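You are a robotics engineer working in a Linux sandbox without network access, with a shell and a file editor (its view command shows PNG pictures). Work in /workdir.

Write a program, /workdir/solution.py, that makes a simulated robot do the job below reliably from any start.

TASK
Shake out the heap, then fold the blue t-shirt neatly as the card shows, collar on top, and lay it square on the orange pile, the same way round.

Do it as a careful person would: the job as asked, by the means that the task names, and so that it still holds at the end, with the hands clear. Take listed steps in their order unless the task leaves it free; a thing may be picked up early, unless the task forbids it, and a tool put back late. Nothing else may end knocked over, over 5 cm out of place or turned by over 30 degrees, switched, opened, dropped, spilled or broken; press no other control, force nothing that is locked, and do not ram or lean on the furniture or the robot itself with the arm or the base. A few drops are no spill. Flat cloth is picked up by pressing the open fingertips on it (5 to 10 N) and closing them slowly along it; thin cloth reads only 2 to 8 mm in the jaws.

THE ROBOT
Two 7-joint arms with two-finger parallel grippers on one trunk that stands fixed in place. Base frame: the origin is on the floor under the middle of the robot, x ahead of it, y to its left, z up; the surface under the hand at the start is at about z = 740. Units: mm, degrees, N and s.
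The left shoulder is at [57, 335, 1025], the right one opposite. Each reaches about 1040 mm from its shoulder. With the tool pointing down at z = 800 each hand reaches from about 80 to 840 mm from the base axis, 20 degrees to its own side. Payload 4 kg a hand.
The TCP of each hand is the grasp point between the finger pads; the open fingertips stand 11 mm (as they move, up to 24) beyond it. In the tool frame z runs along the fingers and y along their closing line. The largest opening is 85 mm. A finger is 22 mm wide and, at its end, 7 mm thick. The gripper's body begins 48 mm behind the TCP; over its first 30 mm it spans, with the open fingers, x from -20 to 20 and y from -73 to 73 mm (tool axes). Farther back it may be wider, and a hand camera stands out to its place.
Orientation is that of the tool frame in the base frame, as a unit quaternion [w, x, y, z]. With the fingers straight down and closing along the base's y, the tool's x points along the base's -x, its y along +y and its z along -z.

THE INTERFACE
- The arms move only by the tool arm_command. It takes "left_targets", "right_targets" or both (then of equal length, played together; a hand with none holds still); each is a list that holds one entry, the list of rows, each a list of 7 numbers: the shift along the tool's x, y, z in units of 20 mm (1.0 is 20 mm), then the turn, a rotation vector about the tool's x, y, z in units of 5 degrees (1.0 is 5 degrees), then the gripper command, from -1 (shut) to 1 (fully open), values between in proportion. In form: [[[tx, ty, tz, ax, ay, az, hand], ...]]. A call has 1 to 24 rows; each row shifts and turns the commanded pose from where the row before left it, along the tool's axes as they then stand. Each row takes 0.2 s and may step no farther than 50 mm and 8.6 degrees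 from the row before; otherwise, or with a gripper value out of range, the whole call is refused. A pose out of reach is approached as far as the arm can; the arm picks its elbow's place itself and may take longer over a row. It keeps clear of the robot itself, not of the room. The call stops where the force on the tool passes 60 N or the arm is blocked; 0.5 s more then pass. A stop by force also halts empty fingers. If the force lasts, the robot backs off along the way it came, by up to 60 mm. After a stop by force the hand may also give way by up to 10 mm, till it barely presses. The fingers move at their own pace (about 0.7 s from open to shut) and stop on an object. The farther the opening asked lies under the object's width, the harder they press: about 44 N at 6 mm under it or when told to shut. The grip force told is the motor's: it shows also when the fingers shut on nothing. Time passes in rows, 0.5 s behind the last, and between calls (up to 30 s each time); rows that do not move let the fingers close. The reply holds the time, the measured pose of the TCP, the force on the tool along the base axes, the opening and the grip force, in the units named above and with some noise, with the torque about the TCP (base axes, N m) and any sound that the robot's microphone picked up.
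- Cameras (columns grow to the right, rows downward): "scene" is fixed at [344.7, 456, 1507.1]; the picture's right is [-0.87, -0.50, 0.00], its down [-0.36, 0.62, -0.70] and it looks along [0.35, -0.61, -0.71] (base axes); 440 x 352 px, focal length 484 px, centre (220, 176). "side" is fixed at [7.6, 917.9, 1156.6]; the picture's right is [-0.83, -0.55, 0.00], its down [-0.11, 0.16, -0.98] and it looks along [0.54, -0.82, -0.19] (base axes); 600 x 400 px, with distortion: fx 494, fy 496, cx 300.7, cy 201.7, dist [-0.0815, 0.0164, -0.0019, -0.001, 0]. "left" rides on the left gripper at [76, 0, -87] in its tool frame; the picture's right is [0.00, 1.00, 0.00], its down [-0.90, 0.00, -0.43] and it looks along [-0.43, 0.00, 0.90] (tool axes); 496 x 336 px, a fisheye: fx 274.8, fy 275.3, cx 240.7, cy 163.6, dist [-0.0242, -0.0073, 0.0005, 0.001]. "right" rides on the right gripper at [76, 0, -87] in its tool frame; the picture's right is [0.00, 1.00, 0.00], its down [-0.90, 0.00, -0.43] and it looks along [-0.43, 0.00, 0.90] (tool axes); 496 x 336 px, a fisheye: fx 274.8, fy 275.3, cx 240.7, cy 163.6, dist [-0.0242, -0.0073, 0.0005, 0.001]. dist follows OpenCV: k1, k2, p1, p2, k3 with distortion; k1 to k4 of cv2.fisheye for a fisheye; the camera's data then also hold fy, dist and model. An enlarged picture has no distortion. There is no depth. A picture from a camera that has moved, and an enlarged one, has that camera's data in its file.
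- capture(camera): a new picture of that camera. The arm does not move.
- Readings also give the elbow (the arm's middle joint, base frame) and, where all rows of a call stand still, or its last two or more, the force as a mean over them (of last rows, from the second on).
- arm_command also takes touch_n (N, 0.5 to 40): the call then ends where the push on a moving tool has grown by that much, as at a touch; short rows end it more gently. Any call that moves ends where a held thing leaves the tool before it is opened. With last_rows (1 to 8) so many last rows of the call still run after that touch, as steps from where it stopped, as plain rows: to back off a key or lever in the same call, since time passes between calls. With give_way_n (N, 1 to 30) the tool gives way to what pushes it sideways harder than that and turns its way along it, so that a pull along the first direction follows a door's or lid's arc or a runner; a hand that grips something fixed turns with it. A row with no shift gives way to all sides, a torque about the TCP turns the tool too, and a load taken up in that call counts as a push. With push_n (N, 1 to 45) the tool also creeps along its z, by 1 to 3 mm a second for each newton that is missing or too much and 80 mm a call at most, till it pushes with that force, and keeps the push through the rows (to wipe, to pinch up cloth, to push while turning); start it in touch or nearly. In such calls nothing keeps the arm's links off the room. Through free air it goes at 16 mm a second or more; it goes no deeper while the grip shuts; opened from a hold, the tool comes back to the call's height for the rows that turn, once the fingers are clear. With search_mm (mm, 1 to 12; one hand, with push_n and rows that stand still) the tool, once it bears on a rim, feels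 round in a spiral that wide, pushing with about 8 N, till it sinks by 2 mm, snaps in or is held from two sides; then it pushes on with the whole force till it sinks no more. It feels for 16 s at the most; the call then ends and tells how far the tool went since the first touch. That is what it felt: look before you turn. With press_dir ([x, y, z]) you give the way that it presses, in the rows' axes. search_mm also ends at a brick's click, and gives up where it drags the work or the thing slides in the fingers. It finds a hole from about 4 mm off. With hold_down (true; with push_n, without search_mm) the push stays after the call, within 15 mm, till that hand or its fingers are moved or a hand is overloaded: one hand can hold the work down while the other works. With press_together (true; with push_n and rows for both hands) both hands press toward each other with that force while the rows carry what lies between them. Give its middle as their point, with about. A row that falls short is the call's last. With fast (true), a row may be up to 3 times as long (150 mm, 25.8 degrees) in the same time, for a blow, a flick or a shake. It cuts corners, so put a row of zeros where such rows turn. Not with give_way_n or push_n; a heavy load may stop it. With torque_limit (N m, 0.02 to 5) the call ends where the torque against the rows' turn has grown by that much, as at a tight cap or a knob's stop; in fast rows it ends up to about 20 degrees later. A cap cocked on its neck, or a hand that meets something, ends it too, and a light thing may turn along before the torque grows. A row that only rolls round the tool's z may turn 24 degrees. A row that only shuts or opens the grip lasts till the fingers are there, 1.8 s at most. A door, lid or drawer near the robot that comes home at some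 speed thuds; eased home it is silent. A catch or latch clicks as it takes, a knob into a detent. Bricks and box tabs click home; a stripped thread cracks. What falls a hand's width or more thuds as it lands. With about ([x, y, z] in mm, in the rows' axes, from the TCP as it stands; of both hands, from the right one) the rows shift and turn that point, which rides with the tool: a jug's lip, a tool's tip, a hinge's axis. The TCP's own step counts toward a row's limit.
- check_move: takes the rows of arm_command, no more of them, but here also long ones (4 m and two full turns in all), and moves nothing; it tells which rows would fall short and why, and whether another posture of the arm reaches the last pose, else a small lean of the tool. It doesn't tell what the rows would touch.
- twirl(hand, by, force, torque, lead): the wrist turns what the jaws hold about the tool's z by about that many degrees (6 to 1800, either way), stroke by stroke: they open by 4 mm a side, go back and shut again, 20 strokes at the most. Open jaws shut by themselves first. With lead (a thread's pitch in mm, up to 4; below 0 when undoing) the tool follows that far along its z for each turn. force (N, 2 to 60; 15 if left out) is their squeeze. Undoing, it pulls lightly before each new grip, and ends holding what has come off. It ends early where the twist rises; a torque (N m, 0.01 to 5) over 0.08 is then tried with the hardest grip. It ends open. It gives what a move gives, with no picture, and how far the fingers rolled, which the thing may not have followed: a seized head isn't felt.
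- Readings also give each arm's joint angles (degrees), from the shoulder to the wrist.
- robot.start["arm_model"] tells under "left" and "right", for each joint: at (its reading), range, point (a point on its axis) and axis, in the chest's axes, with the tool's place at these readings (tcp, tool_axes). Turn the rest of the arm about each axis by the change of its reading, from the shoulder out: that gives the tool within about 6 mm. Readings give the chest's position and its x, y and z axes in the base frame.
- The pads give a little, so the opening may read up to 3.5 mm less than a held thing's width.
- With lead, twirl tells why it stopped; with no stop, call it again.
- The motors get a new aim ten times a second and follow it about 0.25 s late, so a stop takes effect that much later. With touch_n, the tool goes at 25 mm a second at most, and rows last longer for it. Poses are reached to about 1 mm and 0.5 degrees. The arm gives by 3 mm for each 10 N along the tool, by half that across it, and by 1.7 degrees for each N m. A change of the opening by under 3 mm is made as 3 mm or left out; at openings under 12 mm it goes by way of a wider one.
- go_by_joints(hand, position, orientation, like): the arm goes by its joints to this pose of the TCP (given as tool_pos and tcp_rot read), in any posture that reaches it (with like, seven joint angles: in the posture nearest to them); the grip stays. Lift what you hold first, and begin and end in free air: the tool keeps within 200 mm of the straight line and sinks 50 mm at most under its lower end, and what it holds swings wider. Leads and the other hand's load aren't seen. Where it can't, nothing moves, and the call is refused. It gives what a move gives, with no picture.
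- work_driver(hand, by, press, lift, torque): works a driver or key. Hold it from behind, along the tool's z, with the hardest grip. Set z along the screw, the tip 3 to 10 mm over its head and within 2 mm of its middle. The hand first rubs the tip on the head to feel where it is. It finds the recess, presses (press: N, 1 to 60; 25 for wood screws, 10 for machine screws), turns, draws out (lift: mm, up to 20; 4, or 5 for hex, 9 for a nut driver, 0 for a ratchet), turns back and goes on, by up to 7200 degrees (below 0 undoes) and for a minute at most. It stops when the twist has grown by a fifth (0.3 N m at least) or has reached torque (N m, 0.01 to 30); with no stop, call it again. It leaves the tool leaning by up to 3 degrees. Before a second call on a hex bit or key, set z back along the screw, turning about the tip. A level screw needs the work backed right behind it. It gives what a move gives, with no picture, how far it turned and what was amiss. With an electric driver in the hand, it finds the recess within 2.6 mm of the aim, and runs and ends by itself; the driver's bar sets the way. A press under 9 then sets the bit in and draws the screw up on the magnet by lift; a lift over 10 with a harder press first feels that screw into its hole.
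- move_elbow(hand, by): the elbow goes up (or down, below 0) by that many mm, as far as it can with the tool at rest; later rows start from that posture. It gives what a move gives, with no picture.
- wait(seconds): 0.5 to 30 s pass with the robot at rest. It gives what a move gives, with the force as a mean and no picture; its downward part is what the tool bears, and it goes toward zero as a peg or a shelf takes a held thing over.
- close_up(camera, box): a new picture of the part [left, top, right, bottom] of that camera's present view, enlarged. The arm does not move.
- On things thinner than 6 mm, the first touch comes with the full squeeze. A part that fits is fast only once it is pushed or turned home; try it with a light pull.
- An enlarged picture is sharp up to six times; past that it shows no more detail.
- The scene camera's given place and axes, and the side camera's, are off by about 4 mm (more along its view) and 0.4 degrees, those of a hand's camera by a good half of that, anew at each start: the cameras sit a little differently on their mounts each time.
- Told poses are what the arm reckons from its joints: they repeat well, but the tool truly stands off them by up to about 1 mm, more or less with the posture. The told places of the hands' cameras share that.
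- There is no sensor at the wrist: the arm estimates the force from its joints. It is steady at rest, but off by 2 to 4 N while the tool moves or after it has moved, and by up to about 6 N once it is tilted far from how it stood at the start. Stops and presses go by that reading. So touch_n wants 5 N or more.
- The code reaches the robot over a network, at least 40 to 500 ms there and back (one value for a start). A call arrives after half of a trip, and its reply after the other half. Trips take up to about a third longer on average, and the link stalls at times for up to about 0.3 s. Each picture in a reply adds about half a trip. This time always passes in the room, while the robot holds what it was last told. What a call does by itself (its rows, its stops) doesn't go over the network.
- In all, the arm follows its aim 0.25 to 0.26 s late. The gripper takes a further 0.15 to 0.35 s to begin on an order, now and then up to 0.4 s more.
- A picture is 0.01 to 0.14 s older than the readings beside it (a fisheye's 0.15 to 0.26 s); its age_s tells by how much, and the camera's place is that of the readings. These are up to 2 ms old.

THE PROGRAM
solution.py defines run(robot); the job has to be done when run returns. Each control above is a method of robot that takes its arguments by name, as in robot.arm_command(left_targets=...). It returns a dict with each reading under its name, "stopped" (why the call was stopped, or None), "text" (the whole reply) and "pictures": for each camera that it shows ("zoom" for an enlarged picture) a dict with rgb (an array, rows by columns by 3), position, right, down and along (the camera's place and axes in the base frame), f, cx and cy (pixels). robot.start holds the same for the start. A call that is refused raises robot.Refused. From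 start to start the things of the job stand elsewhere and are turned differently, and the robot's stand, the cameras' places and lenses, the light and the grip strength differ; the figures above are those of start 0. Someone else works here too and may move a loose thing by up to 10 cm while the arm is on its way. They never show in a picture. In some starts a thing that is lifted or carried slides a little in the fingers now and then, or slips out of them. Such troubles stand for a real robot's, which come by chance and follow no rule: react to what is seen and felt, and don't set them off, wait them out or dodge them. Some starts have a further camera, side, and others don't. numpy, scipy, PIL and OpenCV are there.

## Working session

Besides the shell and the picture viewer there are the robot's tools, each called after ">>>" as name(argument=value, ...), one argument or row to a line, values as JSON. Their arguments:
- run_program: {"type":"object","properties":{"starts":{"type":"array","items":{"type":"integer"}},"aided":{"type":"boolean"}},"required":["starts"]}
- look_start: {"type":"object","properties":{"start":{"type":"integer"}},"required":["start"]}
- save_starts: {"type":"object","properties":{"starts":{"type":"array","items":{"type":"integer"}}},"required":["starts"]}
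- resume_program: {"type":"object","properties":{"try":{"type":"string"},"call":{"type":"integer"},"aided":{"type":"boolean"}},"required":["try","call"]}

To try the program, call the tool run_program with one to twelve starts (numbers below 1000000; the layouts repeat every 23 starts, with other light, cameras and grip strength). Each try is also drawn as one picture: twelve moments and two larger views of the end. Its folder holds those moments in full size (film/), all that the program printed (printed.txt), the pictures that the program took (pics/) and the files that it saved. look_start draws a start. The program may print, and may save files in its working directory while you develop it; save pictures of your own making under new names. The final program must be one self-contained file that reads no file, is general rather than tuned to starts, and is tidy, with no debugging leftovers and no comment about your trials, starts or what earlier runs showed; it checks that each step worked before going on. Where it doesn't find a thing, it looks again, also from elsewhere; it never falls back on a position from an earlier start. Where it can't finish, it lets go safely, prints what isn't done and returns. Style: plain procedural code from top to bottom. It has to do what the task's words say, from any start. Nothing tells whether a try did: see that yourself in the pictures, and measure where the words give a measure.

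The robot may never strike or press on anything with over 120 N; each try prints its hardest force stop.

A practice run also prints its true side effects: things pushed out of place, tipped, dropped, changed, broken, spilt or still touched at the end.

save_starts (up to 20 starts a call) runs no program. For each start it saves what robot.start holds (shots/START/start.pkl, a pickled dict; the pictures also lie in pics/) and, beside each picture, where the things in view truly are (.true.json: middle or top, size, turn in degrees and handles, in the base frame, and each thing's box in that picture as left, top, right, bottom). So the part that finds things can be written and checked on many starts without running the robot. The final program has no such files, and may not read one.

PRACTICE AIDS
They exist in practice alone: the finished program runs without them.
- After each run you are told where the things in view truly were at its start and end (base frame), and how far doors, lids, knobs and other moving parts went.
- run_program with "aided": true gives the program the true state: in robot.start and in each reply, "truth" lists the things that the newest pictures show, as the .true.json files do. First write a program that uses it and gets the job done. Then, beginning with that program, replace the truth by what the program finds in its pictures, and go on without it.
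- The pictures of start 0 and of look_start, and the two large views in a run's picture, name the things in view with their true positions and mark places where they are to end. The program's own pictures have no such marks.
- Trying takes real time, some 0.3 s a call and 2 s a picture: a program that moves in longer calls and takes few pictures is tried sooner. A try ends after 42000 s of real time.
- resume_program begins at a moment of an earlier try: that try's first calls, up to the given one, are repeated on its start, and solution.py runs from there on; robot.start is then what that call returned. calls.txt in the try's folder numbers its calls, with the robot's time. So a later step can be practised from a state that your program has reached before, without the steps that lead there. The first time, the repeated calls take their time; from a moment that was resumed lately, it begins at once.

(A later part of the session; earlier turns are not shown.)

```bash
cd /workdir/dev; cat build.sh; cat p/1_arm.py
```

```text
#!/bin/bash
cd /workdir/dev/p
if [ "$1" = final ]; then cat [1-3]_*.py | grep -v '#D$' > /workdir/solution.py; else cat [1-3]_*.py $1 > /workdir/solution.py; fi
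python3 -m py_compile /workdir/solution.py && rm -rf /workdir/__pycache__; wc -l /workdir/solution.py
"""Shakes out the blue t-shirt, folds it as the card shows and lays it on the orange pile.

Lengths are in mm and angles in degrees, in the robot's base frame. A pose is the place of the
fingertips, the tool's rotation and the opening. An azimuth is counted from +x toward +y.
"""
import time  #D
import cv2
import numpy as np
from scipy.spatial.transform import Rotation

HANDS = ('left', 'right')
OTHER = {'left': 'right', 'right': 'left'}
SIDE = {'left': 1.0, 'right': -1.0}
SHOULDER = {h: np.array([60.0, 335.0 * SIDE[h], 1025.0]) for h in HANDS}
UPPER_ARM, FOREARM, HAND = 421.0, 314.0, 333.5
TIP = 24.0                                # the shut fingertips stand this far beyond the TCP
HULL = np.array([[x, side * y, z] for x, y, z in ((122, 25, -95), (122, 25, -135), (25, 75, -75), (-25, 75, -75))
                 for side in (-1, 1)])    # the outermost points of a hand and its camera, from the fingertips
POSTURE = [10, 15, -20, 55, 10, 100, -20]  # elbow up, hand camera on the far side
TABLE = 740.0
SHIRT_WIDTH, SHIRT_LENGTH = 315.0, 438.0   # the body, lying flat
VIEW_X, VIEW_Y, CELL = (120.0, 920.0), (-760.0, 640.0), 2.0  # the top view of the table

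S = {}  # the robot, its latest readings and what has been measured of the room
T0 = time.time(); CAP = 3400  #D
class TimeUp(Exception): pass  #D
def log(tag, *hs):  #D
    with open('log.txt', 'a') as f:  #D
        print(f"[{S['robot']._n} {S['t']:.0f}s {time.time()-T0:.0f}r] {tag}", *[f"{h[0]}:{np.round(tip(h)).astype(int).tolist()} F{S[h+'_wrist_force'][2]:.0f} w{S[h+'_grip_width']} j{np.round(S[h+'_joint angles']).astype(int).tolist()}".replace(', ', ',') for h in hs], file=f)  #D
def logtruth():  #D
    for t in S.get('truth') or []:  #D
        if 'blue' in t['name']: log(f"truth {np.array(t['own_corners'] + [t['neck']]).astype(int).tolist()} {t['lies_open']} top{t['top_z']}".replace(', ', ','))  #D
def save(name, marks=()):  #D
    img = np.ascontiguousarray(S['img']).copy()  #D
    for m in marks: cv2.circle(img, tuple(int(v) for v in to_cell(np.asarray(m)[:2])), 4, (255, 0, 0), 1)  #D
    cv2.imwrite(f"v{S['seen']:03d}_{name}.png", img[..., ::-1]); cv2.imwrite(f"m{S['seen']:03d}.png", S['mask'].astype(np.uint8) * 255)  #D


# ---------------------------------------------------------------- geometry

def unit(v):
    return np.asarray(v, float) / max(np.linalg.norm(v), 1e-9)


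def azimuth(v):
    return float(np.degrees(np.arctan2(v[1], v[0])))


def heading(az):
    return np.array([np.cos(np.radians(az)), np.sin(np.radians(az))])


def left_of(v):
    return np.array([-v[1], v[0]])


def wrap(angle, span=360.0):
    return (angle + span / 2) % span - span / 2


def above(xy, height):
    return np.array([xy[0], xy[1], TABLE + height])


def swing(R, toward, angle):
    """Swings the fingers up toward a level direction."""
    return Rotation.from_rotvec(np.radians(angle) * unit([toward[1], -toward[0], 0])).as_matrix() @ R


def tool(az, lean=0.0):
    """Fingers down with the camera toward an azimuth, then swung up toward the camera's side."""
    d = heading(az)
    return swing(np.array([[d[0], d[1], 0], [d[1], -d[0], 0], [0, 0, -1.0]]), d, lean)


def camera_side(R):
    return azimuth(R[:2, 1]) + 90


def between(R, Q, share):
    return R @ Rotation.from_rotvec(share * Rotation.from_matrix(R.T @ Q).as_rotvec()).as_matrix()


def outward(h, p):
    return unit(np.asarray(p)[:2] - SHOULDER[h][:2])


def crowding(p, R):
    """How far the hand would reach into the railing beside the table or into the card."""
    x, y, height = (p + HULL @ R.T - [0, 0, TABLE]).T
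    return max(np.minimum(S['right'] - 15 - y, 175 - height).max(),
               np.minimum(x - S['far'] - 0.35 * height, 290 - height).max())


def strain(h, p, R):
    """How far a pose is from those that have room and that the arm takes with its elbow up and wrist bent down."""
    w = p - HAND * R[:, 2] - SHOULDER[h]
    span, level = np.linalg.norm(w), np.hypot(w[0], w[1])
    at_wrist = np.arccos(np.clip((FOREARM ** 2 + span ** 2 - UPPER_ARM ** 2) / (2 * FOREARM * span), -1, 1))
    forearm = np.arctan2(w[2], level) - at_wrist
    bend = wrap(np.degrees(forearm - np.arctan2(R[2, 2], R[:2, 2] @ w[:2] / level)))
    return max(span - 708, 275 - span, 165 - level, 3 * (14 - bend), 3 * (bend - 111), crowding(p, R), 0)


def reach(h, p, R, opening=None, lean=0):
    """The pose at p, leaning away from the shoulder by as near to the given angle as the arm allows."""
    leans = sorted(range(-40, 76), key=lambda a: abs(a - lean))
    return p, min((swing(R, outward(h, p), a) for a in leans), key=lambda Q: strain(h, p, Q)), opening


def lean_under(h, p, other):
    """The lean with which a hand at p keeps its wrist clear of the other arm, whose hand is at other."""
    base = SHOULDER[OTHER[h]][:2]
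    arm = np.asarray(other)[:2] - base
    along = (np.asarray(p)[:2] - base) @ unit(arm)
    aside = (np.asarray(p)[:2] - base) @ left_of(unit(arm)) * SIDE[h]
    return int(np.clip((260 - aside) / 8, 0, 30)) if along < np.linalg.norm(arm) - 100 else 0


def pinch_rotation(h, p, closing, camera=None, lean=0):
    """The rotation nearest to closing along a direction that reaches p with both fingertips level."""
    p, out = above(p, 0), outward(h, p)
    camera = azimuth(out) if camera is None else camera
    best = None
    for yaw in sorted(range(-90, 90, 10), key=abs):
        az = camera + wrap(azimuth(closing) + 90 + yaw - camera, 180)
        for angle in range(-40, 41, 2):
            R = tool(az, angle)
            lack = max(np.sin(np.radians(lean - 3)) - R[:2, 2] @ out, 0) if lean > 8 else 0
            cost = 10 * strain(h, p, R) + 600 * lack + abs(yaw) + 1.5 * abs(angle)
            if best is None or cost < best[0]:
                best = cost, R
    return best[1]


# ---------------------------------------------------------------- moving

def note(reply):
    S.update({k: v for k, v in reply.items() if k.startswith(HANDS)})
    S.update({k: v for k, v in reply.items() if k in ('t', 'truth')})  #D
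    return reply


def rotation(h):
    w, x, y, z = S[h + '_tcp_rot']
    return Rotation.from_quat([x, y, z, w]).as_matrix()


def tip(h):
    return np.array(S[h + '_tool_pos']) + TIP * rotation(h)[:, 2]


def holds(h):
    return 0.7 < S[h + '_grip_width'] < 30 and S['opening'][h] == 0


def move(legs, step=45.0, turn=8.0, pressing=False, **options):
    """Takes each hand through its list of (place, rotation, opening); None keeps what was before.

    Tells whether the hands got there. With pressing, they are meant to end against something.
    """
    now = {h: S['aim'].get(h) or (tip(h), rotation(h)) for h in legs}
    rows = {h: [] for h in legs}
    for goals in zip(*legs.values()):
        ends = {h: (now[h][0] if p is None else np.asarray(p, float), now[h][1] if R is None else R, w)
                for h, (p, R, w) in zip(legs, goals)}
        count = 1
        for h, (p, R, _) in ends.items():
            angle = np.degrees(Rotation.from_matrix(now[h][1].T @ R).magnitude())
            shift = np.linalg.norm(p - now[h][0]) + TIP * np.radians(angle)
            count = max(count, int(np.ceil(shift / step)), int(np.ceil(angle / turn)))
        for h, (p, R, w) in ends.items():
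            S['opening'][h] = S['opening'][h] if w is None else w
            p0, R0 = q, Q = now[h]
            for share in np.arange(1, count + 1) / count:
                q1, Q1 = p0 + share * (p - p0), between(R0, R, share)
                shift = Q.T @ (q1 - TIP * Q1[:, 2] - q + TIP * Q[:, 2])
                spin = np.degrees(Rotation.from_matrix(Q.T @ Q1).as_rotvec())
                rows[h].append([*(shift / 20).tolist(), *(spin / 5).tolist(), float(S['opening'][h] / 42.5 - 1)])
                q, Q = q1, Q1
            now[h] = p, R
    S['aim'] = {}
    for end in range(len(rows[next(iter(legs))]), 0, -24)[::-1]:
        targets = {h + '_targets': [rows[h][max(end - 24, 0):end]] for h in legs}
        reply = note(S['robot'].arm_command(**targets, **options))
        if reply['stopped'] or 'out of reach' in reply['text']:
            log('STOP ' + (reply['stopped'] or '')[:150] + ' '.join(l[:200] for l in reply['text'].split('\n') if 'out of reach' in l), *legs)  #D
            for h in legs:
                width = min(S[h + '_grip_width'], 85)
                S['opening'][h] = 0 if width < 12 else width
            return False
    if pressing:
        S['aim'] = now
    return True


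def look_pose(h):
    return np.array([450, 190 * SIDE[h] + S['middle'] / 2, 1267]), tool(0, 13), 85


def rest_pose(h):
    return np.array([440, 520 * SIDE[h], 1150]), tool(0, 15), 85


def go_home(h):
    """Goes by the joints to the look pose, in the usual posture."""
    ahead = np.array([600, 380 * SIDE[h], 1080]), tool(0, 30), 85
    for way in ([look_pose(h)], [ahead, look_pose(h)], [rest_pose(h), look_pose(h)]):
        try:
            for p, R, _ in way:
                x, y, z, w = Rotation.from_matrix(R).as_quat().tolist()
                note(S['robot'].go_by_joints(hand=h, position=(p - TIP * R[:, 2]).tolist(),
                                             orientation=[w, x, y, z], like=POSTURE))
            log('home', h)  #D
            return
        except S['robot'].Refused:
            log('home refused', h)  #D
            continue


def go_look(hands=HANDS):
    """Takes empty hands up to where their cameras overlook the table."""
    legs = {}
    for h in hands:
        p, goal = tip(h), look_pose(h)
        if p[2] < 1000:
            halfway = np.array([490, (p[1] + goal[0][1]) / 2, 1020])
            legs[h] = [(p + [0, 0, 30], None, None), (halfway, tool(0, 5), None), goal]
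        else:
            legs[h] = [(None, None, None), (None, None, None), goal]
    if any(np.linalg.norm(tip(h) - look_pose(h)[0]) > 10 or S[h + '_grip_width'] < 80 for h in hands):
        move(legs, step=49, turn=8.5)
    for h in hands:
        j = S[h + '_joint angles']
        if j[1] < -8 or j[5] < 0 or max(abs(j[2]), abs(j[4]), abs(j[6])) > 100 or np.linalg.norm(tip(h) - look_pose(h)[0]) > 20:
            go_home(h)


def pinch(grips, also=None):
    """Presses the fingertips on the cloth and shuts them along it. Tells whether each hand holds cloth.

    grips: hand -> (place where the fingers are to meet, rotation, opening, offset of the open jaws'
    middle from that place). With an offset of half the opening one finger stays where it was set down.
    """
    legs = {}
    for h, (p, R, opening, offset) in grips.items():
        corner = 5 * abs(R[2, 0]) + 6 * (1 + R[2, 2])
        p, start = np.array([*p[:2], p[2] - 2 + corner]), np.array([*offset, 0])
        now = tip(h)
        halfway = np.array([*(p[:2] + now[:2]) / 2, min(now[2], 1010)])
        legs[h] = [(halfway, between(rotation(h), R, 0.5), opening), (p + start + [0, 0, 75], R, None)]
        legs[h] += [(p + start + [0, 0, z], None, None) for z in (12, 0, 0)]
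        for k, (shut, left) in enumerate(((0.7, 1), (0.4, 0.7), (0, 0.4), (0, 0), (0, 0)), 1):
            legs[h].append((p + left * start + [0, 0, 0.2 * k], None, shut * opening))
    for h, pose in (also or {}).items():
        legs[h] = [pose] * 10
    there = move(legs, step=49, turn=8.5, pressing=True)
    log('pinch', *grips)  #D
    return there and all(holds(h) for h in grips)


def let_go(hands, opening=30, stroke=(0, 0)):
    """Opens the fingers where they are, strokes the edge that they held down flat, and draws them back."""
    S['dropped'] = [tip(h)[:2] for h in hands]
    legs = {h: [(tip(h) + [0, 0, 0.2 * k], None, opening) for k in range(1, 5)] for h in hands}
    for h in hands:
        end = tip(h) + [*stroke, 1]
        legs[h] += [(end, None, None), (end - 42 * rotation(h)[:, 2], None, None)]
    S['aim'] = {}
    move(legs, step=22)


def put_down():
    """After a miss or a slip: lowers whatever is still held onto the middle of the table and lets go."""
    held = [h for h in HANDS if holds(h)]
    log('put_down', *HANDS)  #D
    if held and max(tip(h)[2] for h in held) > TABLE + 30:
        empty = [h for h in HANDS if h not in held and tip(h)[2] < 1100]
        if empty:
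            let_go(empty)
            go_look(empty)
        legs = {}
        for h in held:
            goal = np.array([S['near'] + 230, S['middle'] + 110 * SIDE[h]])
            R = tool(camera_side(rotation(h)))
            legs[h] = [reach(h, above(goal, max(tip(h)[2] - TABLE, 80)), R), reach(h, above(goal, 35), R)]
        move(legs)
    low = [h for h in HANDS if S['opening'][h] == 0 or tip(h)[2] < TABLE + 100]
    if low:
        let_go(low)
```

```bash
cd /workdir/dev; cat p/2_see.py
```

```text
# ---------------------------------------------------------------- seeing

def capture(camera):
    return note(S['robot'].capture(camera=camera))['pictures'][camera]


def project(picture, points):
    """The pixels of points in a hand camera's fisheye picture."""
    rel = np.asarray(points, float) - picture['position']
    x, y, z = rel @ picture['right'], rel @ picture['down'], rel @ picture['along']
    r = np.maximum(np.hypot(x, y), 1e-9)
    angle = np.arctan2(r, z)
    scale = angle * np.polyval([*picture['dist'][3::-1], 1], np.minimum(angle ** 2, 2.5)) / r
    return np.stack([picture['cx'] + picture['f'] * x * scale, picture['cy'] + picture['fy'] * y * scale], -1)


def to_xy(cell):
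    cell = np.asarray(cell, float)
    return np.stack([VIEW_X[1] - cell[..., 1] * CELL, VIEW_Y[1] - cell[..., 0] * CELL], -1)


def to_cell(xy):
    xy = np.asarray(xy, float)
    return np.stack([(VIEW_Y[1] - xy[..., 1]) / CELL, (VIEW_X[1] - xy[..., 0]) / CELL], -1)


def sample(image, xy):
    cell = np.rint(to_cell(xy)).astype(int)
    return image[np.clip(cell[..., 1], 0, image.shape[0] - 1), np.clip(cell[..., 0], 0, image.shape[1] - 1)]


def top_view(h, z):
    """A hand camera's picture redrawn as seen from above at height z, and which cells of it are seen."""
    picture = capture(h)
    x, y = np.meshgrid(np.arange(VIEW_X[1], VIEW_X[0], -CELL), np.arange(VIEW_Y[1], VIEW_Y[0], -CELL), indexing='ij')
    pixel = project(picture, np.stack([x, y, np.full_like(x, z)], -1)).astype(np.float32)
    rgb = np.ascontiguousarray(picture['rgb'])
    image = cv2.remap(rgb, pixel[..., 0], pixel[..., 1], cv2.INTER_LINEAR)
    seen = ((pixel > 1) & (pixel < np.array(rgb.shape[1::-1]) - 2)).all(-1).astype(np.uint8)
    eye = np.asarray(picture['position'], float)
    for side in (-1, 1):
        finger = [[a, side * b, c] for a in (-13, 13) for b, c in ((40, -10), (54, -10), (36, -60), (76, -60))]
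        ray = tip(h) + np.array(finger) @ rotation(h).T - eye
        shadow = eye + ray * ((z - eye[2]) / ray[:, 2:])
        cv2.fillConvexPoly(seen, cv2.convexHull(to_cell(shadow[:, :2]).astype(np.int32)), 0)
    return image, seen > 0


def morph(mask, operation, radius):
    size = 2 * int(round(radius / CELL)) + 1
    disc = cv2.getStructuringElement(cv2.MORPH_ELLIPSE, (size, size))
    return cv2.morphologyEx(mask.astype(np.uint8), operation, disc) > 0


def largest(mask):
    """The largest patch of a mask, with its holes filled."""
    contours = cv2.findContours(mask.astype(np.uint8), cv2.RETR_EXTERNAL, cv2.CHAIN_APPROX_NONE)[0]
    patch = np.zeros(mask.shape, np.uint8)
    if contours:
        cv2.drawContours(patch, [max(contours, key=cv2.contourArea)], -1, 1, -1)
    return patch > 0


def outline(mask):
    contours = cv2.findContours(mask.astype(np.uint8), cv2.RETR_EXTERNAL, cv2.CHAIN_APPROX_NONE)[0]
    return to_xy(max(contours, key=len)[:, 0])


def points(mask):
    return to_xy(np.argwhere(mask)[:, ::-1])


def area(mask):
    return float(mask.sum()) * CELL ** 2


def distance_to(mask):
    return CELL * cv2.distanceTransform((~mask).astype(np.uint8), cv2.DIST_L2, 5)


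def tints(image, blur=0.7):
    """Blue and green against red, counted from the table's own tint."""
    level = np.log(cv2.GaussianBlur(image.astype(np.float32), (0, 0), blur) + 6)
    blue, green = level[..., 2] - level[..., 0], level[..., 1] - level[..., 0]
    first, last = to_cell([[700, 550], [280, -400]]).astype(int)
    part = np.s_[first[1]:last[1], first[0]:last[0]]
    table = (image[part].min(2) > 50) & (blue[part] > -0.35) & (blue[part] < 0.48)
    if not table.any():
        return blue, green
    return blue - np.median(blue[part][table]), green - np.median(green[part][table])


def shirt_in(image):
    """The masks of the blue shirt and of the yellow print on its front."""
    blue, green = tints(image)
    cloth = (blue > 0.25) & (image[..., 2] > 25) & S['room']
    core = largest(morph(cloth, cv2.MORPH_OPEN, 3))
    yellow = (blue < -0.45) & (green > -0.2) & (image[..., 0] > 90) & (distance_to(core) < 50)
    yellow = morph(yellow, cv2.MORPH_OPEN, 3)
    patches = cv2.connectedComponents(morph(core | yellow, cv2.MORPH_CLOSE, 4).astype(np.uint8))[1]
    shirt = largest(np.isin(patches, np.unique(patches[core])) & (patches > 0))
    return shirt, yellow & shirt


def pile_in(image):
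    blue, green = tints(image)
    return largest(morph((blue < -0.6) & (green < -0.27) & S['room'], cv2.MORPH_OPEN, 6))


def table_in(image):
    """The table top, along with the clothes on it."""
    blue, green = tints(image, 1.4)
    light = image.mean(2)
    mask = (green > -0.05) & (green < 0.2) & (np.abs(blue) < 0.17) & (light > 45)
    usual = np.median(light[mask]) if mask.any() else 0
    mask &= ((light > 0.55 * usual) | (green > 0.02)) & (light < min(1.35 * usual, 248))
    clothes = morph(shirt_in(image)[0] | pile_in(image), cv2.MORPH_DILATE, 12)
    return morph(mask | clothes, cv2.MORPH_OPEN, 8)


def table_end(table, seen, start, az, width):
    """How far the table goes on from a point, along an azimuth, in a band of that width."""
    steps = np.arange(0.0, 700, CELL)
    cells = start + steps[:, None, None] * heading(az) + np.arange(-width / 2, width / 2, 4)[:, None] * left_of(heading(az))
    off_table = (sample(seen & ~table, cells).sum(1) + 1) / (sample(seen, cells).sum(1) + 1)
    return steps[np.argmax(np.append(off_table[:-1] > 0.6, True))]


def look(height=3.0, hands=HANDS):
    """The shirt's mask, where the cameras agree on it, or None where it is not found even on a second look."""
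    go_look(hands)
    for again in (False, True):
        if again:
            move({h: [(look_pose(h)[0] + [30, 90 * SIDE[h], -40], tool(0, 22), 85)] for h in hands})
        views = [top_view(h, TABLE + height) for h in hands]
        found = [shirt_in(image) for image, _ in views]
        mask = np.any([shirt for shirt, _ in found], 0)
        for (shirt, _), (_, seen) in zip(found, views):
            mask &= shirt | ~seen
        mask = largest(morph(mask, cv2.MORPH_OPEN, 2))
        S['print'] = max(area(yellow & mask) for _, yellow in found)
        S['seen'] = S['robot']._n; S['mask'] = mask; k = int(to_cell([0, S['middle']])[0]); S['img'] = np.concatenate([views[0][0][:, :k], views[-1][0][:, k:]], 1); logtruth()  #D
        if time.time() - T0 > CAP: save('last'); raise TimeUp  #D
        if area(mask) > 8000:
            return mask
    return None


def box_of(mask, az):
    """Middle, azimuth, length and width of a squarish patch whose length runs near an azimuth."""
    cloud = points(mask)
    for _ in range(3):
        along, across = cloud @ heading(az), cloud @ left_of(heading(az))
        ends = np.percentile(along, [0.2, 99.8])
        stations = np.linspace(ends[0] + 30, ends[1] - 30, 12)
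        bands = [across[np.abs(along - s) < 4] for s in stations]
        edges = np.array([[band.min(), band.max()] if band.size else [0, 0] for band in bands])
        slope, offset = np.polyfit(stations - ends.mean(), edges.mean(1), 1)
        middle = ends.mean() * heading(az) + offset * left_of(heading(az))
        az += np.degrees(np.arctan(slope))
    return dict(middle=middle, az=az, length=np.ptp(ends) + CELL, width=np.median(np.ptp(edges, axis=1)))


def profile(mask, origin, az, stations):
    """Where a patch begins and ends across an azimuth (left is positive), at stations along it."""
    across = np.arange(-900, 900.1, 1.0)
    inside = sample(mask, origin + np.asarray(stations, float)[:, None, None] * heading(az) + across[:, None] * left_of(heading(az)))
    return np.where(inside, across, 999).min(1), np.where(inside, across, -999).max(1)


def find_hem(mask, toward):
    """The hem, as a straight edge between two square corners that faces near an azimuth; or None."""
    half = SHIRT_WIDTH / 2
    off_edge = np.minimum(distance_to(mask) + distance_to(~mask), 30)
    edge = np.array([[0, u] for u in np.linspace(-half + 15, half - 15, 13)]
                    + [[-s, side * half] for s in range(20, 141, 20) for side in (-1, 1)])
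    inner = np.array([[-s, u] for s in (35, 130) for u in (-110, 0, 110)])
    best = (np.inf, None, None)
    places = outline(mask)[::2]
    for az in toward + np.arange(-40, 41, 2.0):
        axes = np.array([heading(az), left_of(heading(az))])
        misfit = sample(off_edge, places[:, None] + edge @ axes).mean(1)
        misfit += 30 * (1 - sample(mask, places[:, None] + inner @ axes).mean(1))
        if misfit.min() < best[0]:
            best = misfit.min(), places[misfit.argmin()], az
    misfit, hem, az = best
    log(f'hem misfit {misfit:.1f} az {az}')  #D
    if misfit > 9:
        return None
    return dict(hem=hem, az=az, misfit=misfit)


def measure(mask, shirt):
    """Sets a found hem square to the shirt's sides and adds the measures of the shirt behind it."""
    hem, az = shirt['hem'], shirt['az']
    stations = -np.arange(30.0, 231, 10)
    right, left = profile(mask, hem, az, stations)
    good = (np.abs(left - right - SHIRT_WIDTH) < 25) & (np.abs(left + right) < 40)
    if good.sum() > 8:
        slope, offset = np.polyfit(stations[good], (left + right)[good] / 2, 1)
        hem, az = hem + offset * left_of(heading(az)), az + np.degrees(np.arctan(slope))
    across = np.arange(-130.0, 131, 10)
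    low, high = profile(mask, hem, az + 90, across)
    hem, low, high = hem - np.median(low) * heading(az), low - np.median(low), high - np.median(low)
    right, left = profile(mask, hem, az, -np.arange(20.0, 241, 10))
    sleeves = profile(mask, hem, az, -np.arange(270.0, 371, 5))
    shirt.update(hem=hem, az=wrap(az), length=high[np.abs(across) <= 80].max(), hem_waves=np.abs(low).max(),
                 side_waves=max(np.abs(left - SHIRT_WIDTH / 2).max(), np.abs(right + SHIRT_WIDTH / 2).max()),
                 shoulders=(high[-3], high[2]), sleeves=(sleeves[1].max(), -sleeves[0].min()), face_up=S['print'] > 1200)
    log('measure ' + ' '.join(f'{k}={np.round(v, 0).tolist() if k != "face_up" else v}' for k, v in shirt.items()))  #D
    return shirt


def survey():
    """Finds the table's edges, the card's foot and the pile. Tells whether they were found."""
    S['room'] = True
    go_look()
    views = [top_view(h, TABLE) for h in HANDS]
    move({h: [(look_pose(h)[0], tool(0, 28), 85)] for h in HANDS})
    views += [top_view(h, TABLE) for h in HANDS]
    tables = [table_in(image) for image, _ in views]
    S['near'] = 500 - min(table_end(table, seen, [500, 50], 180, 500) for table, (_, seen) in zip(tables[:2], views))
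    S['right'] = -min(table_end(table, seen, [S['near'] + 230, 0], -90, 400) for table, (_, seen) in zip(tables[:2], views))
    if not (150 < S['near'] < 380 and -690 < S['right'] < -330):
        return False
    cells = to_xy(np.indices(tables[0].shape)[::-1].transpose(1, 2, 0))
    S['room'] = (cells[..., 0] > S['near'] - 60) & (cells[..., 1] > S['right'] - 30)
    pile = pile_in(views[0][0])
    if area(pile) < 15000:
        return False
    note_pile(pile)
    free = largest(morph(tables[2] | tables[3], cv2.MORPH_CLOSE, 8))
    feet = [500 + table_end(free, views[3][1], [500, S['middle'] + y], 0, 60) for y in range(-200, 251, 50)]
    S['far'] = min(*feet, S['near'] + 600)
    log(f"survey near {S['near']} right {S['right']} far {S['far']} middle {S['middle']:.0f} fold_y {S['fold_y']:.0f}")  #D
    S['seen'] = 0; S['img'] = views[2][0]; S['mask'] = free; save('survey')  #D
    return S['far'] > S['near'] + 420


def note_pile(mask):
    """Shares out the free part of the table, which ends at the pile."""
    cloud = points(mask)
    S['pile_gap'] = distance_to(mask)
    S['pile_place'] = cloud.mean(0)
    S['pile_edge'] = cloud[:, 1].min()
    S['middle'] = (S['right'] + S['pile_edge']) / 2
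    S['fold_y'] = min(S['pile_edge'] - 300, 0)


def measure_pile():
    """Looks at the pile from above; its collar is at the narrow end. Returns its box, or None."""
    for shift in (0, 50):
        go_over_pile(shift)
        mask = pile_in(top_view('left', S['pile_top'] - 6)[0])
        if area(mask) < 25000:
            continue
        note_pile(mask)
        corners = cv2.boxPoints(cv2.minAreaRect(outline(mask).astype(np.float32)))
        pile = box_of(mask, azimuth(max(corners[1] - corners[0], corners[2] - corners[1], key=np.linalg.norm)))
        inset = pile['length'] / 2 - np.array([6, 9, 12])
        right, left = profile(mask, pile['middle'], pile['az'], np.concatenate([inset, -inset]))
        widths = np.maximum(left - right, 0)
        pile['az'] = wrap(pile['az'] + (180 if widths[:3].sum() > widths[3:].sum() else 0))
        log(f"pile {pile} {widths}")  #D
        return pile
    return None


def go_over_pile(shift=0):
    x, y = S['pile_place']
    goal = np.array([max(x, 440) + 30 + shift, y, S['pile_top'] + 325]), tool(0, 8), 85
    legs = [goal]
    if tip('left')[2] < 950:
        legs = [(tip('left') + [0, 0, 30], None, None), (goal[0] - [0, 0, 130], tool(0), None), goal]
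    move({'left': legs})


def feel_pile():
    """The height of the pile's top, by touch."""
    x, y = S['pile_place']
    move({'left': [(np.array([x + 20, y, 1000]), tool(0), 30), reach('left', above((x, y), 110), tool(0))]})
    move({'left': [(above((x, y), 0), None, None)]}, step=10, touch_n=7)
    log('felt', 'left')  #D
    return tip('left')[2] + 0.6 * max(S['left_wrist_force'][2], 0)
```

```bash
cd /workdir/dev; cat p/3_job.py
```

```text
# ---------------------------------------------------------------- spreading the shirt

def on_surface(xy, layers=2):
    """The point at which fingers meet the cloth, on the table or on the pile."""
    z = S['pile_top'] if sample(S['pile_gap'], xy) < 12 else TABLE
    return np.array([xy[0], xy[1], z + 0.35 * (layers - 2)])


def can_pinch(h, xy):
    return ((xy[..., 0] > S['near'] + 12) & (xy[..., 0] < S['far'] + 5) & (xy[..., 1] > S['right'] + 12)
            & (np.linalg.norm(xy - SHOULDER[h][:2], axis=-1) < 915))


def tip_grip(h, mask, p, other=None, turn=0.0):
    """A grip across a pointed end of the cloth."""
    cloud = points(mask)
    out = unit(p - cloud[np.linalg.norm(cloud - p, axis=1) < 50].mean(0))
    p = p - (15 + 5 * min(S['misses'], 3)) * out
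    lean = 0 if other is None else lean_under(h, p, other)
    R = pinch_rotation(h, p, left_of(out), azimuth(outward(h, p)) - turn / 2, lean)
    return on_surface(p), R, 40, np.zeros(2)


def edge_grip(mask, p, R, out, layers=2):
    """A grip with one finger on the cloth at p and the other set down beyond the edge."""
    steps = np.arange(0.0, 41)
    way = unit(R[:2, 1]) * np.sign(R[:2, 1] @ out)
    inside = sample(mask, p + steps[:, None] * way)
    opening = float(np.clip(steps[inside].max(initial=0) + 14, 30, 50))
    return on_surface(p, layers), R, opening, way * opening / 2


def try_pinch(grips, also=None):
    S['lost'] = False
    if pinch(grips, also):
        S['misses'] = 0
        return True
    S['misses'] += 1
    put_down()
    return False


def carry(legs, **options):
    """Moves the hands that hold the cloth. Where one loses it or is stopped, puts it down."""
    if all(holds(h) for h in legs) and move(legs, **options) and all(holds(h) for h in legs):
        return True
    S['lost'] = True
    put_down()
    return False


def hang_and_drag(mask, p, shake):
    """Lets the shirt hang from the right hand and draws it out across the table."""
    grip = tip_grip('right', mask, p)
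    save('tail', [grip[0]])  #D
    if not try_pinch({'right': grip}, {'left': rest_pose('left')}):
        return False
    end = np.array([S['near'] + 190, S['right'] + 60])
    top, R = above([600, end[1] + 590], 570), tool(45, 60)
    if not carry({'right': [reach('right', tip('right') + [0, 0, 130], rotation('right')), (top, R, None)]}):
        return False
    if shake:
        jerks = [(top + [0, 0, z], None, None) for z in (70, 70, 0, 0) * 3]
        if not carry({'right': jerks}, step=100, fast=True):
            return False
    log('hang', 'right')  #D
    return carry({'right': [reach('right', above(end, 22), tool(45))]}, step=49)


def farthest(h, mask, origin):
    edge = outline(mask)
    return edge[np.argmax(np.linalg.norm(edge - origin, axis=1) - 1000 * ~can_pinch(h, edge))]


def protrusion(mask, edge):
    return sample(distance_to(morph(mask, cv2.MORPH_OPEN, 30)), edge).clip(0, 100)


def shake_out():
    """Hangs the shirt from one end after the other, and then from both. Tells whether that was done."""
    mask = look()
    if mask is None:
        return False
    edge = outline(mask)
    score = protrusion(mask, edge) + 0.3 * np.linalg.norm(edge - points(mask).mean(0), axis=1)
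    score -= 1000 * ~can_pinch('right', edge) + np.maximum(edge[:, 0] - S['far'] + 30, 0)
    if not hang_and_drag(mask, edge[score.argmax()], shake=True):
        return False
    let_go(['right'], 45)
    mask = look()
    if mask is None or not hang_and_drag(mask, farthest('right', mask, S['dropped'][0]), shake=True):
        return False
    for _ in range(3):
        mask = look(hands=['left'])
        if mask is None:
            break
        grip = tip_grip('left', mask, farthest('left', mask, tip('right')[:2]))
        save('diag', [grip[0]])  #D
        if pinch({'left': grip}):
            S['misses'] = 0
            return stretch_and_lay(S['near'] + 115, 515)
        S['misses'] += 1
        let_go(['left'])
    put_down()
    return False


def held_pair():
    """The middle and the span of the two hands' grips, and the line between them as an azimuth."""
    left, right = tip('left')[:2], tip('right')[:2]
    return (left + right) / 2, np.linalg.norm(left - right), azimuth(left - right)


def pair_legs(stations):
    """Legs for both hands from stations of (middle, height, azimuth from right to left hand, span)."""
    line = held_pair()[2]
    legs = {h: [] for h in HANDS}
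    for middle, height, az, span in stations:
        place = {h: above(middle + SIDE[h] * span / 2 * heading(az), height) for h in HANDS}
        for h in HANDS:
            R = tool(camera_side(rotation(h)) + az - line)
            legs[h].append(reach(h, place[h], R, lean=lean_under(h, place[h], place[OTHER[h]])))
    return legs


def descent(start, end, height, az, span):
    """Stations on which hanging cloth trails out smoothly behind the hands."""
    shares = ((0.3, 0.8), (0.65, 0.48), (0.93, 0.11), (1, 0))
    return [(start + (end - start) * ahead, 10 + (height - 10) * up, az, span) for ahead, up in shares]


def stretch_and_lay(end_x, widest):
    """Lifts the cloth with both hands, draws it taut between them and lays it down toward the robot."""
    middle, span, line = held_pair()
    start, end = np.array([min(735, S['far'] - 10), S['middle']]), np.array([end_x, S['middle']])
    span = max(min(span - 15, widest - 40), 230)
    if not carry(pair_legs([(middle, 130, line, span), (start, 410, 90, span)])):
        return False
    move({h: [(above(start + [0, widest / 2 * SIDE[h]], 410), None, None)] for h in HANDS}, step=20, touch_n=5)
    log('stretched', *HANDS)  #D
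    span = held_pair()[1] - 24
    if not carry(pair_legs([(start, 370, 90, span)] + descent(start, end, 370, 90, span))):
        return False
    log('laid', *HANDS)  #D
    let_go(HANDS)
    return True


def sleeve_tips(mask, ends):
    """With the shirt doubled along its diagonal: the tip that stands out from the fold, and the end farther from it."""
    edge = outline(mask)
    edge = edge[can_pinch('left', edge) | can_pinch('right', edge)]
    along, pointed = unit(ends[0] - ends[1]), protrusion(mask, edge)
    ends = [edge[np.argmin(np.linalg.norm(edge - end - side * 25 * along, axis=1) - pointed)] for end, side in zip(ends, (1, -1))]
    apart = np.min([np.linalg.norm(edge - end, axis=1) for end in ends], 0) > 110
    score = np.abs((edge - ends[0]) @ left_of(along)) + 1.5 * pointed - 1000 * ~apart
    end = max(ends, key=lambda p: np.linalg.norm(p - edge[score.argmax()]))
    return end, edge[np.argmax(score + 0.1 * np.linalg.norm(edge - end, axis=1))]


def hang_by_sleeves(mask, ends):
    right, left = sorted(sleeve_tips(mask, ends), key=lambda p: p[1])
    turn = wrap(90 - azimuth(left - right))
    grips = {'left': tip_grip('left', mask, left, right, turn), 'right': tip_grip('right', mask, right, left, turn)}
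    save('pair', [g[0] for g in grips.values()])  #D
    return np.linalg.norm(left - right) > 200 and try_pinch(grips) and stretch_and_lay(S['near'] + 140, 470)


def corner_of(mask, near, out):
    edge = outline(mask)
    gap = np.linalg.norm(edge - near, axis=1)
    edge = edge[gap < max(45, gap.min() + 10)]
    return edge[np.argmax(edge @ out)]


def hem_place():
    """Where the middle of the hem lies for folding, with the collar toward the robot."""
    return np.array([min(S['far'] - 42, max(S['near'] + 45, 285) + SHIRT_LENGTH), S['fold_y']])


def hold_and_lay(mask, places, closings, outs, edge_az, length, goal, az, over):
    """Lifts the shirt by two places along the edge that faces edge_az, and lays it down with that edge facing az.

    places, closings, outs: for the edge's right and left end, where to pinch, the way to close and the way off the cloth.
    length is what hangs below the hands, goal the point between them at the end; over turns the shirt over.
    """
    turn = wrap(az - edge_az + 180 * over)
    order = (1, 0) if heading(edge_az + 90 + turn / 2)[1] > 0 else (0, 1)
    grips = {}
    for h, i in zip(HANDS, order):
        camera = (azimuth(outward(h, places[i])) + azimuth(outward(h, goal)) - turn) / 2
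        R = pinch_rotation(h, places[i], closings[i], camera, lean_under(h, places[i], places[1 - i]))
        grips[h] = edge_grip(mask, places[i], R, outs[i])
    save(f'{"hem" if length > 400 else "sh"}{az}{"f" if over else "n"}', [g[0] for g in grips.values()])  #D
    if not all(can_pinch(h, grips[h][0][:2]) for h in HANDS) or not try_pinch(grips):
        return False
    middle, span, line = held_pair()
    span = min(span + 6, np.linalg.norm(places[0] - places[1]) + 8, SHIRT_WIDTH - 22)
    start, height = goal - (length + 42) * heading(az), length + 20
    start[0] = max(start[0], 235)
    peeled = np.clip(middle - 0.7 * length * heading(edge_az), [380, -200], [600, 100])
    stations = [(middle + 0.15 * (peeled - middle), 0.3 * height, line, span),
                (middle + 0.6 * (peeled - middle), 0.66 * height, line + 0.3 * turn, span),
                (peeled, height + 10, line + 0.6 * turn, span)]
    line += wrap(az + 90 - line - turn, 180) + turn
    stations.append((start, height, line, span))
    if not carry(pair_legs(stations)):
        return False
    log('hung', *HANDS)  #D
    if length < 400: capture('scene')  #D
    if not carry(pair_legs(descent(start, goal, height, held_pair()[2] + wrap(line - held_pair()[2]), span))):
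        return False
    log('laid', *HANDS)  #D
    return True


def hang_by_hem(mask, shirt, ahead):
    """Lays the shirt out flat from the corners of its hem, with the hem ahead or to the right."""
    back, side = heading(shirt['az']), left_of(heading(shirt['az']))
    inset = 17 + 4 * min(S['misses'], 3)
    outs = [back - side, back + side]
    places = [corner_of(mask, shirt['hem'] + s * side * SHIRT_WIDTH / 2, out) - inset * out for s, out in zip((-1, 1), outs)]
    aside = np.array([S['near'] + 255, max(min(-260, S['pile_edge'] - 470), S['right'] + 50)])
    goal, az = (hem_place(), 0) if ahead else (aside, -90)
    goal = goal - (inset + 8) * heading(az)
    if not hold_and_lay(mask, places, [side, side], outs, shirt['az'], SHIRT_LENGTH - inset, goal, az, False):
        return False
    let_go(HANDS)
    S['hem_toward'] = az
    return True


def hang_by_shoulders(mask, shirt):
    """Lays the flat shirt out face down from its shoulders, which lets the sleeves fall open."""
    back, side = heading(shirt['az']), left_of(heading(shirt['az']))
    across, inset = np.array([-135.0, 135.0]), 19 + 4 * min(S['misses'], 3)
    across *= [1, 0.87, 1.1][int(S['pile_place'][0] // 8) % 3]; log(f'across {across}')  #D
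    lengths = profile(mask, shirt['hem'], shirt['az'] + 90, across)[1] - inset
    places = [shirt['hem'] + u * side - length * back for u, length in zip(across[::-1], lengths[::-1])]
    length = SHIRT_LENGTH - 35 - inset
    goal = hem_place() - [length, 0]
    if not hold_and_lay(mask, places, [back, back], [-back, -back], shirt['az'] + 180, length, goal, 180, shirt['face_up']):
        return False
    let_go(HANDS, 36, (-22, 0))
    S['hem_toward'] = 0
    return True


def lies_ready(shirt):
    return (not shirt['face_up'] and abs(shirt['az']) < 15 and abs(shirt['length'] - SHIRT_LENGTH) < 22
            and shirt['hem_waves'] < 22 and shirt['side_waves'] < 25 and min(shirt['sleeves']) > 195
            and min(shirt['shoulders']) > SHIRT_LENGTH - 65)


def open_out():
    """Opens the doubled shirt by its sleeves until its hem shows. Returns its mask and measures, or None twice."""
    ends = S['dropped']
    for tries_left in range(4, -1, -1):
        mask = look()
        if mask is None:
            break
        shirt = find_hem(mask, 0)
        if shirt:
            return mask, measure(mask, shirt)
        if tries_left and hang_by_sleeves(mask, ends):
            ends = S['dropped']
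        elif S['lost']:
            break
    return None, None


def spread():
    """Brings the shaken-out shirt to lie flat and face down, its collar toward the robot. Returns its mask and measures."""
    mask, shirt = open_out()
    by_hem, face_down, S['hem_toward'] = True, False, 0
    for _ in range(10):
        if shirt is None or lies_ready(shirt):
            return mask, shirt
        if by_hem or (shirt['face_up'] and abs(shirt['az']) < 45):
            by_hem = not hang_by_hem(mask, shirt, face_down and not shirt['face_up'])
        else:
            by_hem = face_down = hang_by_shoulders(mask, shirt)
        mask = look()
        shirt = None if mask is None else find_hem(mask, S['hem_toward'])
        shirt = shirt and measure(mask, shirt)
        if not shirt: save('nohem')  #D
    return None, None


# ---------------------------------------------------------------- folding

def turn_over(targets, out, height, rise, tilt=0):
    """Carries the pinched points on an arc to their targets and lets go."""
    legs = {}
    for h, target in targets.items():
        start, R = tip(h)[:2], rotation(h)
        upright, lean = tool(camera_side(R)), lean_under(h, target, targets[OTHER[h]])
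        end = swing(upright, outward(h, target), lean) if lean > 10 else swing(upright, out, tilt)
        legs[h] = []
        for share in np.linspace(0.1, 1, 10):
            place = start + (target - start) * (1 - np.cos(np.pi * share)) / 2
            z = height * share + rise * np.linalg.norm(target - start) / 2 * np.sin(np.pi * share)
            legs[h].append(reach(h, above(place, z), between(R, end, share) if tilt else R))
    if not carry(legs):
        return False
    log('turned', *HANDS)  #D
    let_go(HANDS)
    return True


def fold_side(mask, shirt, side, line):
    """Folds one side and its sleeve in, over the line that lies so far out from the shirt's middle."""
    back, out = heading(shirt['az']), side * left_of(heading(shirt['az']))
    edge = outline(mask)
    from_hem = (shirt['hem'] - edge) @ back
    sleeve = edge[(from_hem > shirt['length'] - 140) & (from_hem < shirt['length'] - 65)]
    sleeve = sleeve[np.argmax(sleeve @ (out - 0.25 * back))]
    extra = 3 * min(S['misses'], 3)
    place = {'left': sleeve - (22 + extra) * unit(out - 0.3 * back),
             'right': corner_of(mask, shirt['hem'] + out * SHIRT_WIDTH / 2, out + back) - (16 + extra) * out - 17 * back}
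    grips = {}
    for h in HANDS:
        R = pinch_rotation(h, place[h], out, lean=lean_under(h, place[h], place[OTHER[h]]) if side < 0 else 0)
        grips[h] = edge_grip(mask, place[h], R, out + (back if h == 'right' else -back) * 0.8)
    save('side', [g[0] for g in grips.values()])  #D
    if not try_pinch(grips):
        return False
    targets = {h: p - (2 * ((p - shirt['hem']) @ out - line) - 6) * out for h, p in place.items()}
    return turn_over(targets, out, 10, 0.7, 20)


def fold_sides(mask, shirt, width):
    """Folds both sides in. Returns the mask of the strip, or None where it is not straight."""
    stations = -np.arange(15, shirt['length'] - 50, 10)
    line = width / 2 - 4
    for side in (1, -1):
        for _ in range(3):
            folded = fold_side(mask, shirt, side, line)
            mask = look(6)
            if mask is None:
                return None
            if folded or not S['misses']:
                break
        right, left = profile(mask, shirt['hem'], shirt['az'], stations)
        edge = left if side > 0 else -right
        log(f'side {side} line {line:.0f} left {left[::4].astype(int).tolist()} right {right[::4].astype(int).tolist()}')  #D
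        if edge.max() > line + 30 or np.median(edge) < line - 25:
            save('badside')  #D
            return None
        line = width - np.median(edge) - 3
    return mask


def fold_hem_up(mask, az):
    """Brings the hem of the strip up to the collar. Tells whether that was done."""
    strip = box_of(mask, az)
    log(f'strip {strip}')  #D
    back, side = heading(strip['az']), left_of(heading(strip['az']))
    collar = strip['middle'] - back * strip['length'] / 2
    right, left = profile(mask, strip['middle'], strip['az'], [strip['length'] / 2 - 30])
    grips, targets = {}, {}
    for h, across in (('left', left[0] - 28), ('right', right[0] + 28)):
        end = -profile(mask, strip['middle'], strip['az'] + 90, [across])[0][0]
        p = strip['middle'] + across * side + (end - 28 - 3 * min(S['misses'], 2)) * back
        if h == 'left':
            rotations = [tool(strip['az'] + a, lean) for a, lean in ((-70, 20), (-65, 25), (-55, 28), (-45, 32), (-40, 38))]
        else:
            rotations = [tool(strip['az'] - 90, -12), tool(strip['az'] - 105, -15), tool(strip['az'] - 120, -20)]
        rotations = [swing(R, -R[:2, 1] * np.sign(R[:2, 1] @ back), 3) for R in rotations]
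        grips[h] = edge_grip(mask, p, min(rotations, key=lambda R: strain(h, above(p, 0), R)), back, 4)
        targets[h] = collar + 32 * back + SIDE[h] * (left[0] - right[0] - 56) / 2 * side
    save('half', [g[0] for g in grips.values()])  #D
    return try_pinch(grips) and turn_over(targets, back, 18, 0.75)


def fold(mask, shirt, pile):
    """Folds the flat shirt as the card shows. Returns the packet's mask and box, or None twice."""
    mask = fold_sides(mask, shirt, pile['width'] + 6)
    if mask is None:
        return None, None
    for _ in range(3):
        folded = fold_hem_up(mask, shirt['az'])
        mask = look(10)
        if mask is None:
            return None, None
        if folded or not S['misses']:
            break
    packet = box_of(mask, shirt['az'])
    log(f'packet {packet}')  #D
    save('packet')  #D
    if abs(packet['length'] - pile['length']) > 30 or abs(packet['width'] - pile['width']) > 30:
        return None, None
    return mask, packet


# ---------------------------------------------------------------- stacking

def lay_on_pile(mask, packet, pile):
    """Lifts the packet by its fold and trails it onto the pile, which turns it face up."""
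    back = heading(packet['az'])
    p = packet['middle'] + back * (packet['length'] / 2 - 28 - 3 * min(S['misses'], 2))
    R = swing(tool(packet['az'] - 90), -back, 4)
    R = min((swing(R, heading(packet['az'] - 90), a) for a in range(0, 37, 2)), key=lambda Q: strain('left', above(p, 0), Q))
    go_look(['left'])
    if not try_pinch({'left': edge_grip(mask, p, R, back, 8)}, {'right': rest_pose('right')}):
        return False
    head, rise = heading(pile['az']), S['pile_top'] - TABLE
    end = pile['middle'] - head * (packet['length'] / 2 - 24)
    upright, turned = tool(packet['az'] - 90), tool(wrap(pile['az'] - 90))
    lift = [reach('left', above(p - back * s, z), upright) for s, z in ((20, 90), (90, 200), (60, rise + 250))]
    if not carry({'left': lift + [reach('left', above(end + 248 * head, rise + 228), turned)] * 4}, step=40):
        return False
    trail = [reach('left', above(end + s * head, rise + z), turned) for s, z in ((188, 180), (88, 115), (18, 45), (0, 12))]
    if not carry({'left': trail}, step=23):
        return False
    let_go(['left'], 36)
    flat = tool(pile['az'])
    pat = [reach('left', above(end - 4 * head, rise + z), flat, 85) for z in (70, 70, 35, 15, -7, -7, 70)]
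    move({'left': pat})
    return True


def check_stack(pile):
    go_over_pile()
    image = top_view('left', S['pile_top'] + 10)[0]
    mask, yellow = shirt_in(image)
    S['seen'] = S['robot']._n; S['mask'] = mask; S['img'] = image; logtruth(); save('end')  #D
    c = pile['middle']; uv = project(capture('left'), [[c[0] + a * 160, c[1] + b * 160, 795] for a in (-1, 0, 1) for b in (-1, 0, 1)]); S['robot'].close_up(camera='left', box=[int(v) for v in (*np.maximum(uv.min(0), 0), *np.minimum(uv.max(0), [496, 336]))])  #D
    if area(mask) < 8000:
        return False
    log(f"stack {box_of(mask, pile['az'])} print {area(yellow)}")  #D
    return True


def run(robot):
    S.update(robot=robot, aim={}, opening={h: 85 for h in HANDS}, middle=0.0, misses=0, lost=False)
    note(robot.start)
    for h in HANDS:
        go_home(h)
    if not survey():
        print('Not done: the table or the pile was not found.')
        return
    S['pile_top'] = feel_pile()
    pile = measure_pile()
    for _ in range(8):
        if not shake_out():
            continue
        mask, shirt = spread()
        if shirt is None:
            continue
        mask, packet = fold(mask, shirt, pile)
        if packet is None:
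            continue
        pile = measure_pile() or pile
        if lay_on_pile(mask, packet, pile) and check_stack(pile):
            return
    print('Not done.')

_run = run  #D
def run(robot):  #D
    try: _run(robot)  #D
    except TimeUp: log('TIME UP')  #D
```

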